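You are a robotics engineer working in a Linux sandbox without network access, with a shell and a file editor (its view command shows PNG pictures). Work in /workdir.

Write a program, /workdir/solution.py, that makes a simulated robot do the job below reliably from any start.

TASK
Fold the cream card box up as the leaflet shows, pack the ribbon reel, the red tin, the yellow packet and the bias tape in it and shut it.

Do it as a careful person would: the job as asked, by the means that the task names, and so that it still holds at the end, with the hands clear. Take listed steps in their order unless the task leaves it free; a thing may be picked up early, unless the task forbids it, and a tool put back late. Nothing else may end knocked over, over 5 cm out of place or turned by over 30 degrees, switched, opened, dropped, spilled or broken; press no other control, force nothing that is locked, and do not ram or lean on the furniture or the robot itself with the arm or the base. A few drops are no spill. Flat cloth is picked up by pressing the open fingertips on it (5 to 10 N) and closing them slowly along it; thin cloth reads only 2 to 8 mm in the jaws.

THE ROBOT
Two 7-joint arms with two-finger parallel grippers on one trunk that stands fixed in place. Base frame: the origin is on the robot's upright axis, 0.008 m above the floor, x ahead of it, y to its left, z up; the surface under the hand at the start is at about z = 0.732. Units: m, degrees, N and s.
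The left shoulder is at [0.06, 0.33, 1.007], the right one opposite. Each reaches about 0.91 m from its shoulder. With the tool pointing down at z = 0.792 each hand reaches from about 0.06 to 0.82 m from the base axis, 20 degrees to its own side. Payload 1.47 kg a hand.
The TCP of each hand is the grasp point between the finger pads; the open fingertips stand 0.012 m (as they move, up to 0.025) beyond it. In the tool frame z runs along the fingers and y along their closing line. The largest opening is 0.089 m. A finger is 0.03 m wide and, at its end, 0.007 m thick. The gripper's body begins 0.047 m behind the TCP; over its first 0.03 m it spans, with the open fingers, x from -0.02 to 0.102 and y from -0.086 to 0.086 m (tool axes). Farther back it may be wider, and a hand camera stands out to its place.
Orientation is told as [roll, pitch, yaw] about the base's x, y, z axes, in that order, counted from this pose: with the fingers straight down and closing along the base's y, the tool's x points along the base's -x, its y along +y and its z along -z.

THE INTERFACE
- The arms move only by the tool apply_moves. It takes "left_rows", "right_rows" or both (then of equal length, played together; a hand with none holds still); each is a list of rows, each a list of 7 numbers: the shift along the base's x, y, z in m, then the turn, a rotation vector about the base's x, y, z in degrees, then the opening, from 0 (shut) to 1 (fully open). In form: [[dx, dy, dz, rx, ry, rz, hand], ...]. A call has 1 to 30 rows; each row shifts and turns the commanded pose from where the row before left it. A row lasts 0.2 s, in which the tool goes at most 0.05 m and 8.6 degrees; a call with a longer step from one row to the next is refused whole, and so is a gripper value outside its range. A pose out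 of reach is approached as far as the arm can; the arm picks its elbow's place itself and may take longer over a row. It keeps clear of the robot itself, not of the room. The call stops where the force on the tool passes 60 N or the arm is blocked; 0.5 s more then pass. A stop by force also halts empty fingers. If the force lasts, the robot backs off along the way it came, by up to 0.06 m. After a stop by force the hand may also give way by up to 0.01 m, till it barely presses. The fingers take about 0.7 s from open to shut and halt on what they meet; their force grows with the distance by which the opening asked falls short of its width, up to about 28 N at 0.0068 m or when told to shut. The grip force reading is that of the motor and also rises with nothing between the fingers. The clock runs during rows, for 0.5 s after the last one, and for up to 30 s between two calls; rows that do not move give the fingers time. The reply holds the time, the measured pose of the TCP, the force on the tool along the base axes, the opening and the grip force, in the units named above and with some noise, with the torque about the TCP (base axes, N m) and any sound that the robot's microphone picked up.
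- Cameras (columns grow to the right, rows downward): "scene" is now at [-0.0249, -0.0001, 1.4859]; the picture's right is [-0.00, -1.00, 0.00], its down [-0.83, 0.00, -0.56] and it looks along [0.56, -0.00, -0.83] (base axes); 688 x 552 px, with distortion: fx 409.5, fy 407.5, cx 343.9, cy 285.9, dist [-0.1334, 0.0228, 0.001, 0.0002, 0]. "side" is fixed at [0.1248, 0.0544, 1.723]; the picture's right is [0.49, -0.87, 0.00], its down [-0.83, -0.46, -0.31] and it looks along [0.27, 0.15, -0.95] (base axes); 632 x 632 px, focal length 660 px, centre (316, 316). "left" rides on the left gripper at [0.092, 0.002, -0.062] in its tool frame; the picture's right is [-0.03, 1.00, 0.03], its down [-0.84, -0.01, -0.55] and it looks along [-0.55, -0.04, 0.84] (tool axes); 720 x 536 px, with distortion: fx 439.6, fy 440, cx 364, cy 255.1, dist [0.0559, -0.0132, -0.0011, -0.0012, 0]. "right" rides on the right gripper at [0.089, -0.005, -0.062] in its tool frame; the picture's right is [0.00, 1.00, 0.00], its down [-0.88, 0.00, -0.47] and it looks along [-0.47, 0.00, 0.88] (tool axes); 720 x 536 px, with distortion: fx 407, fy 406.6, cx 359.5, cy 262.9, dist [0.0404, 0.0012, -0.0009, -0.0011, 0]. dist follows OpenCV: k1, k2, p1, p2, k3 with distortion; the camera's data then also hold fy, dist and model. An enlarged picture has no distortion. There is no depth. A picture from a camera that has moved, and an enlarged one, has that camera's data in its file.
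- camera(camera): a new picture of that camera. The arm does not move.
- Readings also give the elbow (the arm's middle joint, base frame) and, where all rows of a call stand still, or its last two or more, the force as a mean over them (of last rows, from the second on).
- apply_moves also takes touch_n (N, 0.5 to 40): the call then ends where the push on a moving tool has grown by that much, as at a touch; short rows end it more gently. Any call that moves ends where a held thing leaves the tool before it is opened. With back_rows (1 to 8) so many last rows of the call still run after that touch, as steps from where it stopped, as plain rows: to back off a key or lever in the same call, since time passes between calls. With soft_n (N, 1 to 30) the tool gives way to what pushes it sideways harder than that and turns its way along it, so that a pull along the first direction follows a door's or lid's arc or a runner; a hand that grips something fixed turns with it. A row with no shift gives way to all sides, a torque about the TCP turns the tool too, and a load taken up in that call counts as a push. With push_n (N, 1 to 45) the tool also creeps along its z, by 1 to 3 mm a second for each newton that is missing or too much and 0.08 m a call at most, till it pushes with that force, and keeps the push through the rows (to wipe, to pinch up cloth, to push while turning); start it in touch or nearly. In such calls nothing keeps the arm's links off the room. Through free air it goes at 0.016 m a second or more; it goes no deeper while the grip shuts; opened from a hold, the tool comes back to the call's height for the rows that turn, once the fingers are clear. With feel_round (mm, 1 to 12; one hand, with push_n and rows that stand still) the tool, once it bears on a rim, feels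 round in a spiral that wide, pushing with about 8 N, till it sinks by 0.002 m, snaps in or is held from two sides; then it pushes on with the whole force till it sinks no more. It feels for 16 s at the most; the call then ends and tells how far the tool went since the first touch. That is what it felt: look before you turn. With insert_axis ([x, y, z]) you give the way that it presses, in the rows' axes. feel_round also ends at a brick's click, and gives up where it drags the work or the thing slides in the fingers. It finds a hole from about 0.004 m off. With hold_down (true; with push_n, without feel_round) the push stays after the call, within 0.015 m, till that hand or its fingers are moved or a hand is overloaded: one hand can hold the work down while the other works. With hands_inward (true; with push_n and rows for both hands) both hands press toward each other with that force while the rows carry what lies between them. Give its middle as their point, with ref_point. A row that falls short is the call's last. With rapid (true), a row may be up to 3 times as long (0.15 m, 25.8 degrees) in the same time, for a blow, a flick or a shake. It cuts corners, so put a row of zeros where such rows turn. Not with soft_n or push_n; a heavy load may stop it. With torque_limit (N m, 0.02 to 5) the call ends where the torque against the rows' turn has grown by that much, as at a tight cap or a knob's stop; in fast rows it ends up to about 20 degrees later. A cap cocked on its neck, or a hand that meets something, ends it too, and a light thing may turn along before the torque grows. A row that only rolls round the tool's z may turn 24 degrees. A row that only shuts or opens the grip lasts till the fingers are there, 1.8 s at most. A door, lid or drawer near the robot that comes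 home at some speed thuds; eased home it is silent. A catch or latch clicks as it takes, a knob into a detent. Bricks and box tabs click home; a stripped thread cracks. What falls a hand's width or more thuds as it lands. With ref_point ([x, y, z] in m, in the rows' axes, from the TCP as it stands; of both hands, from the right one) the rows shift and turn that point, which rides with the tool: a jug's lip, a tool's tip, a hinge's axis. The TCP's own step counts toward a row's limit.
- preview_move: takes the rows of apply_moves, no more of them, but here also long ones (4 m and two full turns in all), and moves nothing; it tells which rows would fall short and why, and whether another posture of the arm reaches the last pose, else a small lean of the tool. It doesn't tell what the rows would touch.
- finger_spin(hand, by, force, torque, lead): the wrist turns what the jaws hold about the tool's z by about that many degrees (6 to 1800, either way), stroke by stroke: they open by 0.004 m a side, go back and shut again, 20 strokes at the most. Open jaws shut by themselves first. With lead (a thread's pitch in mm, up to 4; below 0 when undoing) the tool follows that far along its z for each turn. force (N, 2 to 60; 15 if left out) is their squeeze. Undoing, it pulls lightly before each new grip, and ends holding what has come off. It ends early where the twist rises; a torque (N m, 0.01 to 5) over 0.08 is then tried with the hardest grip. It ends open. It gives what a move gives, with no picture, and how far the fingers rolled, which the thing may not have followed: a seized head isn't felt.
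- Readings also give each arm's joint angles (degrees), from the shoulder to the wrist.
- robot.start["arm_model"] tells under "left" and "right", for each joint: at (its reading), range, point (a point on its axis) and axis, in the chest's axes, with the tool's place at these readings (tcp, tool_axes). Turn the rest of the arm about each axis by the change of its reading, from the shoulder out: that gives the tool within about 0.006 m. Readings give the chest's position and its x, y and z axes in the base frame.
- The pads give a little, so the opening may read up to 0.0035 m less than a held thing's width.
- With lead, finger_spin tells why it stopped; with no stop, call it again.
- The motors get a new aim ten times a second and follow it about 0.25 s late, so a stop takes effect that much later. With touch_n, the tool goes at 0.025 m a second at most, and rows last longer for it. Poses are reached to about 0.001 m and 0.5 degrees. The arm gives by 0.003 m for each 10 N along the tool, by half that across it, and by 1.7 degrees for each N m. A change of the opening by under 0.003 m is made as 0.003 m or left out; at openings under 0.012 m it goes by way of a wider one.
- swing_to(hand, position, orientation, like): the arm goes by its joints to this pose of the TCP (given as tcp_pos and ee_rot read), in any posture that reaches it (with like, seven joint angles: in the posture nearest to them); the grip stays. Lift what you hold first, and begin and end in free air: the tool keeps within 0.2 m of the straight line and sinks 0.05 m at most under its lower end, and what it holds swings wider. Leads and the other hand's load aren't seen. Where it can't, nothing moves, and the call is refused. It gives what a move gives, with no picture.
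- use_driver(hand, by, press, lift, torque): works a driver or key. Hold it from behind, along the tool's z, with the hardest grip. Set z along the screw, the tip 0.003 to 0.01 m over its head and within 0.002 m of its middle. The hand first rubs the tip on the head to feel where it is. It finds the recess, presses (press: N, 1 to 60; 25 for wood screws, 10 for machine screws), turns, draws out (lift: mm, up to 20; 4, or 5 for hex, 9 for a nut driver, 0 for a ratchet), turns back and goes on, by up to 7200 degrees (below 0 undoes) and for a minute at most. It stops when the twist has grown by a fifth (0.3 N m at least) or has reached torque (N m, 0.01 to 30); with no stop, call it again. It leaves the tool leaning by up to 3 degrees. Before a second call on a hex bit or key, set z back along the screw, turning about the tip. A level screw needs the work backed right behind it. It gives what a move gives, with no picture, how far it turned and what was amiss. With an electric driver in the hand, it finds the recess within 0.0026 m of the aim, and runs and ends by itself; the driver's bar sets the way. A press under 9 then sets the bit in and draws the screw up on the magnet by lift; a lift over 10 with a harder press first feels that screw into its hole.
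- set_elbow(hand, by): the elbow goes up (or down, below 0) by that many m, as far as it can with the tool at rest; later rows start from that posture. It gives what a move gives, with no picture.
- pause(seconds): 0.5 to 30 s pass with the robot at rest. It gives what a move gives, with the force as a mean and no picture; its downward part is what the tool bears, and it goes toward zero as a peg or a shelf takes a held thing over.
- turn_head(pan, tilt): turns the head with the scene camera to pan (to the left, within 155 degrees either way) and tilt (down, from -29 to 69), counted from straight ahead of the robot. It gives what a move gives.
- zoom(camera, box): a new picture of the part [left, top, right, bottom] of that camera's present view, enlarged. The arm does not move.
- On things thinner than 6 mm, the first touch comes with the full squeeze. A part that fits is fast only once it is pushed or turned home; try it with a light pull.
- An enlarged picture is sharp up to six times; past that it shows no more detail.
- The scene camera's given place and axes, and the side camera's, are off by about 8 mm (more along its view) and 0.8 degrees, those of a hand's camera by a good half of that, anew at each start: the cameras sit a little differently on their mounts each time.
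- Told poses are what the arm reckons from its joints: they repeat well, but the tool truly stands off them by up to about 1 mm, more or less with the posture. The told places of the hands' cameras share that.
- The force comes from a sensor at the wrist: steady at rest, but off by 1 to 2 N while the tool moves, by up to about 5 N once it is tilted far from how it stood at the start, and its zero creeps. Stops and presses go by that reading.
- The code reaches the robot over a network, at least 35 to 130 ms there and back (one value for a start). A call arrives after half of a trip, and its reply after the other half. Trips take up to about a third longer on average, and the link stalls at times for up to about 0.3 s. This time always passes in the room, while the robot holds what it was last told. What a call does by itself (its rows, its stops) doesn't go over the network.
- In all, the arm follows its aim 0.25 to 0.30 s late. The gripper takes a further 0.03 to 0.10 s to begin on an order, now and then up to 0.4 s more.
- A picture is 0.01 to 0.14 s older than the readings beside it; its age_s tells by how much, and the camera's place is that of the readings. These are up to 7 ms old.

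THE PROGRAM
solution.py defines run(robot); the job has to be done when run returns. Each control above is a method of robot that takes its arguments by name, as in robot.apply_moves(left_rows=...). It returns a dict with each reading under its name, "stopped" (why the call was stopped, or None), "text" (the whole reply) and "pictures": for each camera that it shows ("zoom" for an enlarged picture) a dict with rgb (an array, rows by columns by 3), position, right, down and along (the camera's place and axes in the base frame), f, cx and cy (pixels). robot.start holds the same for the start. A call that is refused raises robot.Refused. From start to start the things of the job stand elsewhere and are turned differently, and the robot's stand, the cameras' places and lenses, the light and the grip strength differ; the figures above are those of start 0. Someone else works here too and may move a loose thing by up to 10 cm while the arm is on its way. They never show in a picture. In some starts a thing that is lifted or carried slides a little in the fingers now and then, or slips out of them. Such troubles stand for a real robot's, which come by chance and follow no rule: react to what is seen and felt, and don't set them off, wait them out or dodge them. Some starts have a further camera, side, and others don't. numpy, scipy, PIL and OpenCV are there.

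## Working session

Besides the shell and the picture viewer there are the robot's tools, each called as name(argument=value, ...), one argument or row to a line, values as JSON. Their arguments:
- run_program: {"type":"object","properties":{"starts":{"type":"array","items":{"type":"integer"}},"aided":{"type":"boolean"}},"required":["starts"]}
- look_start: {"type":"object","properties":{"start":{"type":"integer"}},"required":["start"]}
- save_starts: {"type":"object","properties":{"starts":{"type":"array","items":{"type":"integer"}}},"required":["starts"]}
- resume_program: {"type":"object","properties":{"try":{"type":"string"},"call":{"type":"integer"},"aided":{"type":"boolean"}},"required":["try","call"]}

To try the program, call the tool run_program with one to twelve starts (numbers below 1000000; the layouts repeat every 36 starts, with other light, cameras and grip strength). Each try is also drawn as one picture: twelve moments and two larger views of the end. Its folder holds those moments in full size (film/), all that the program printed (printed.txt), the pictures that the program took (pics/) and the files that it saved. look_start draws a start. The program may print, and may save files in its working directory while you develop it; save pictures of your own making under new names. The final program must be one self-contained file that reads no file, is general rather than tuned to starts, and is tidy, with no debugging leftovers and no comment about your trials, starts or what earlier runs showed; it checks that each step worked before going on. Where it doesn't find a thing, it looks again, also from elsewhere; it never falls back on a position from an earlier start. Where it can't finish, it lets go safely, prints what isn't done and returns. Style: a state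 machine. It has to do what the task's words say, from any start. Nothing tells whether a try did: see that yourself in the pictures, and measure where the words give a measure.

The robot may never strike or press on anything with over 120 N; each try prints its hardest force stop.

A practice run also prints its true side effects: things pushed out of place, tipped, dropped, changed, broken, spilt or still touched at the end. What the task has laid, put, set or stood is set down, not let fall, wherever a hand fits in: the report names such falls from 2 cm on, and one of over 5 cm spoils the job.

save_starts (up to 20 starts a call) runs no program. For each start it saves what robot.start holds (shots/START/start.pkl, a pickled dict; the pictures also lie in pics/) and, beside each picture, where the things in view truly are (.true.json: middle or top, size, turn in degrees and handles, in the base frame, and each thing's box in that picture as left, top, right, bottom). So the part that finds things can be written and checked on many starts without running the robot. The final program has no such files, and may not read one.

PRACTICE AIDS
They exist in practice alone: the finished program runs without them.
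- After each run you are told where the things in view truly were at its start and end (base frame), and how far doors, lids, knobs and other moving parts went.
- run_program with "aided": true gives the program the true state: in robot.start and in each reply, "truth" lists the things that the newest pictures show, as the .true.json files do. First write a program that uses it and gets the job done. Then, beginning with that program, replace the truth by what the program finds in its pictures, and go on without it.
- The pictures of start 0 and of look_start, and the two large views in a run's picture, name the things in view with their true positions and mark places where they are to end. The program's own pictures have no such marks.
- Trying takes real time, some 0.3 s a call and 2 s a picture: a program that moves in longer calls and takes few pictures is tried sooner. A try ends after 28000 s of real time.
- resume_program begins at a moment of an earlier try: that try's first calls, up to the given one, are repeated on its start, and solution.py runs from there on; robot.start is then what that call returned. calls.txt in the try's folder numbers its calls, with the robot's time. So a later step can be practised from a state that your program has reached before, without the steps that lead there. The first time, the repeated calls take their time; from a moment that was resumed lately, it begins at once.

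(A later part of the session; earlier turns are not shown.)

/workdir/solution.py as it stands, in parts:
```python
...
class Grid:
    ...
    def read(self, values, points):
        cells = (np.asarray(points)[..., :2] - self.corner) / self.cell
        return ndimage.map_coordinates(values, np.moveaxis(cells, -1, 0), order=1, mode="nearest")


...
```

View /workdir/m.png

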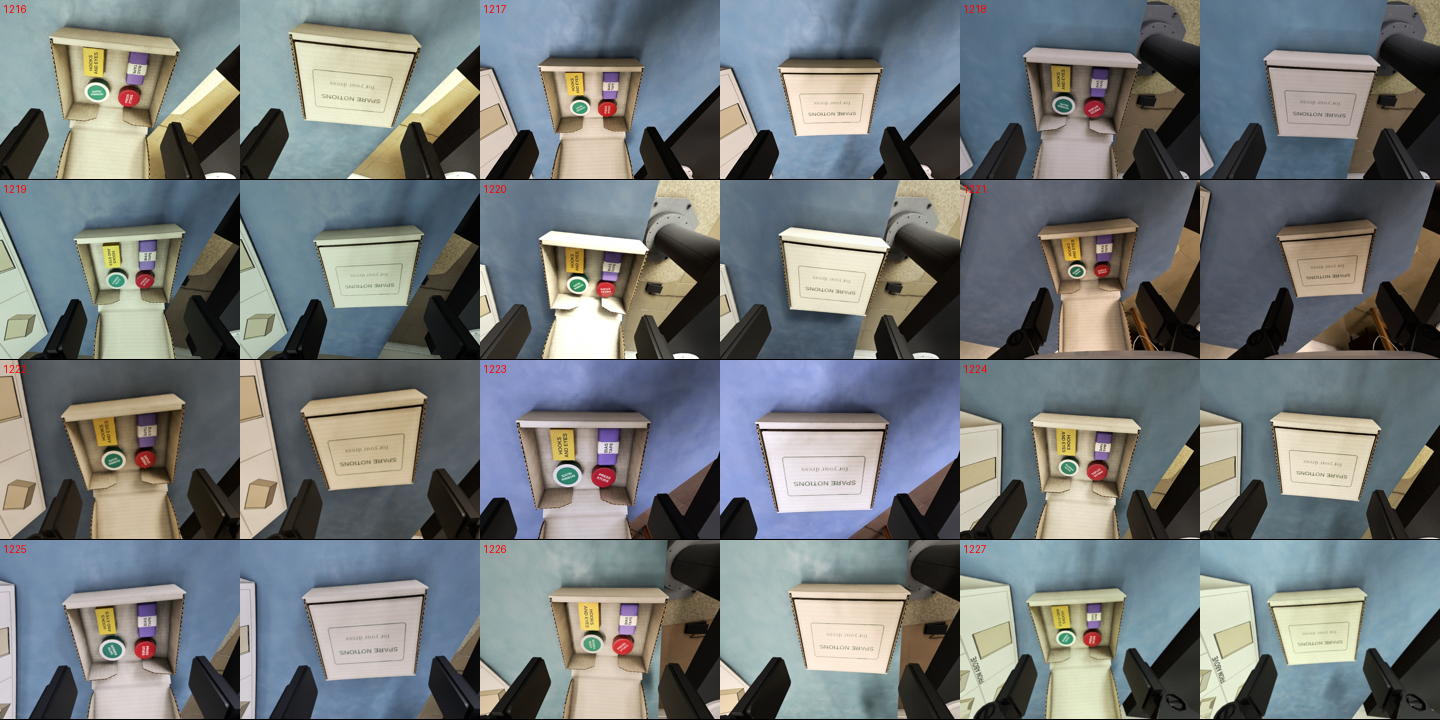

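```bash
cd /workdir && sed -n 1,32p solution.py; echo ---; grep -nE "open\(|pickle|truth|imwrite|imread|TODO|debug|trial|start [0-9]|run [0-9]|print\(" solution.py; python3 - <<'EOF'
import ast,re
s=open('solution.py').read(); t=ast.parse(s)
names=[n.name for n in ast.walk(t) if isinstance(n,(ast.FunctionDef,ast.ClassDef))]
names+=[x.id for n in t.body if isinstance(n,ast.Assign) for tg in n.targets for x in ast.walk(tg) if isinstance(x,ast.Name)]
names+=[(a.asname or a.name) for n in t.body if isinstance(n,(ast.Import,ast.ImportFrom)) for a in n.names]
print('used once only:',[n for n in names if len(re.findall(r'\b'+n+r'\b',s))<2 and not re.search(r'\b'+n.upper()+r' = "',s)])
EOF
```

```text
"""Fold the cream card box, pack the four notions in it and shut it.

Units are mm, degrees and N.  Places on the box are given in its own frame: the
origin lies on the table under the middle of its floor, v points to the lid, u
to the far side wall and w up.  The job itself is the state machine in Job.
"""
import contextlib
import itertools
import re
from collections import Counter, namedtuple
from enum import Enum

import cv2
import numpy as np
from scipy import ndimage
from scipy.optimize import least_squares
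from scipy.spatial.transform import Rotation

LEFT, RIGHT, SCENE = "left", "right", "scene"
HANDS = (LEFT, RIGHT)
OTHER = {LEFT: RIGHT, RIGHT: LEFT}
UP = np.array([0.0, 0.0, 1.0])


class Setback(Exception):
    """A step did not work and may be tried again."""


# ---------------------------------------------------------------- geometry

def cos(angle):
    return np.cos(np.radians(angle))
---
1134:                    print(f"Setback in {self.state.value}: {setback}.")
1149:            print("A crack was heard: something may be damaged.")
1151:            print("The box is folded, packed and shut.")
1154:        print("Not done:", "; ".join(state.value for state in states[states.index(self.state):-1]) + ".")
used once only: []
```

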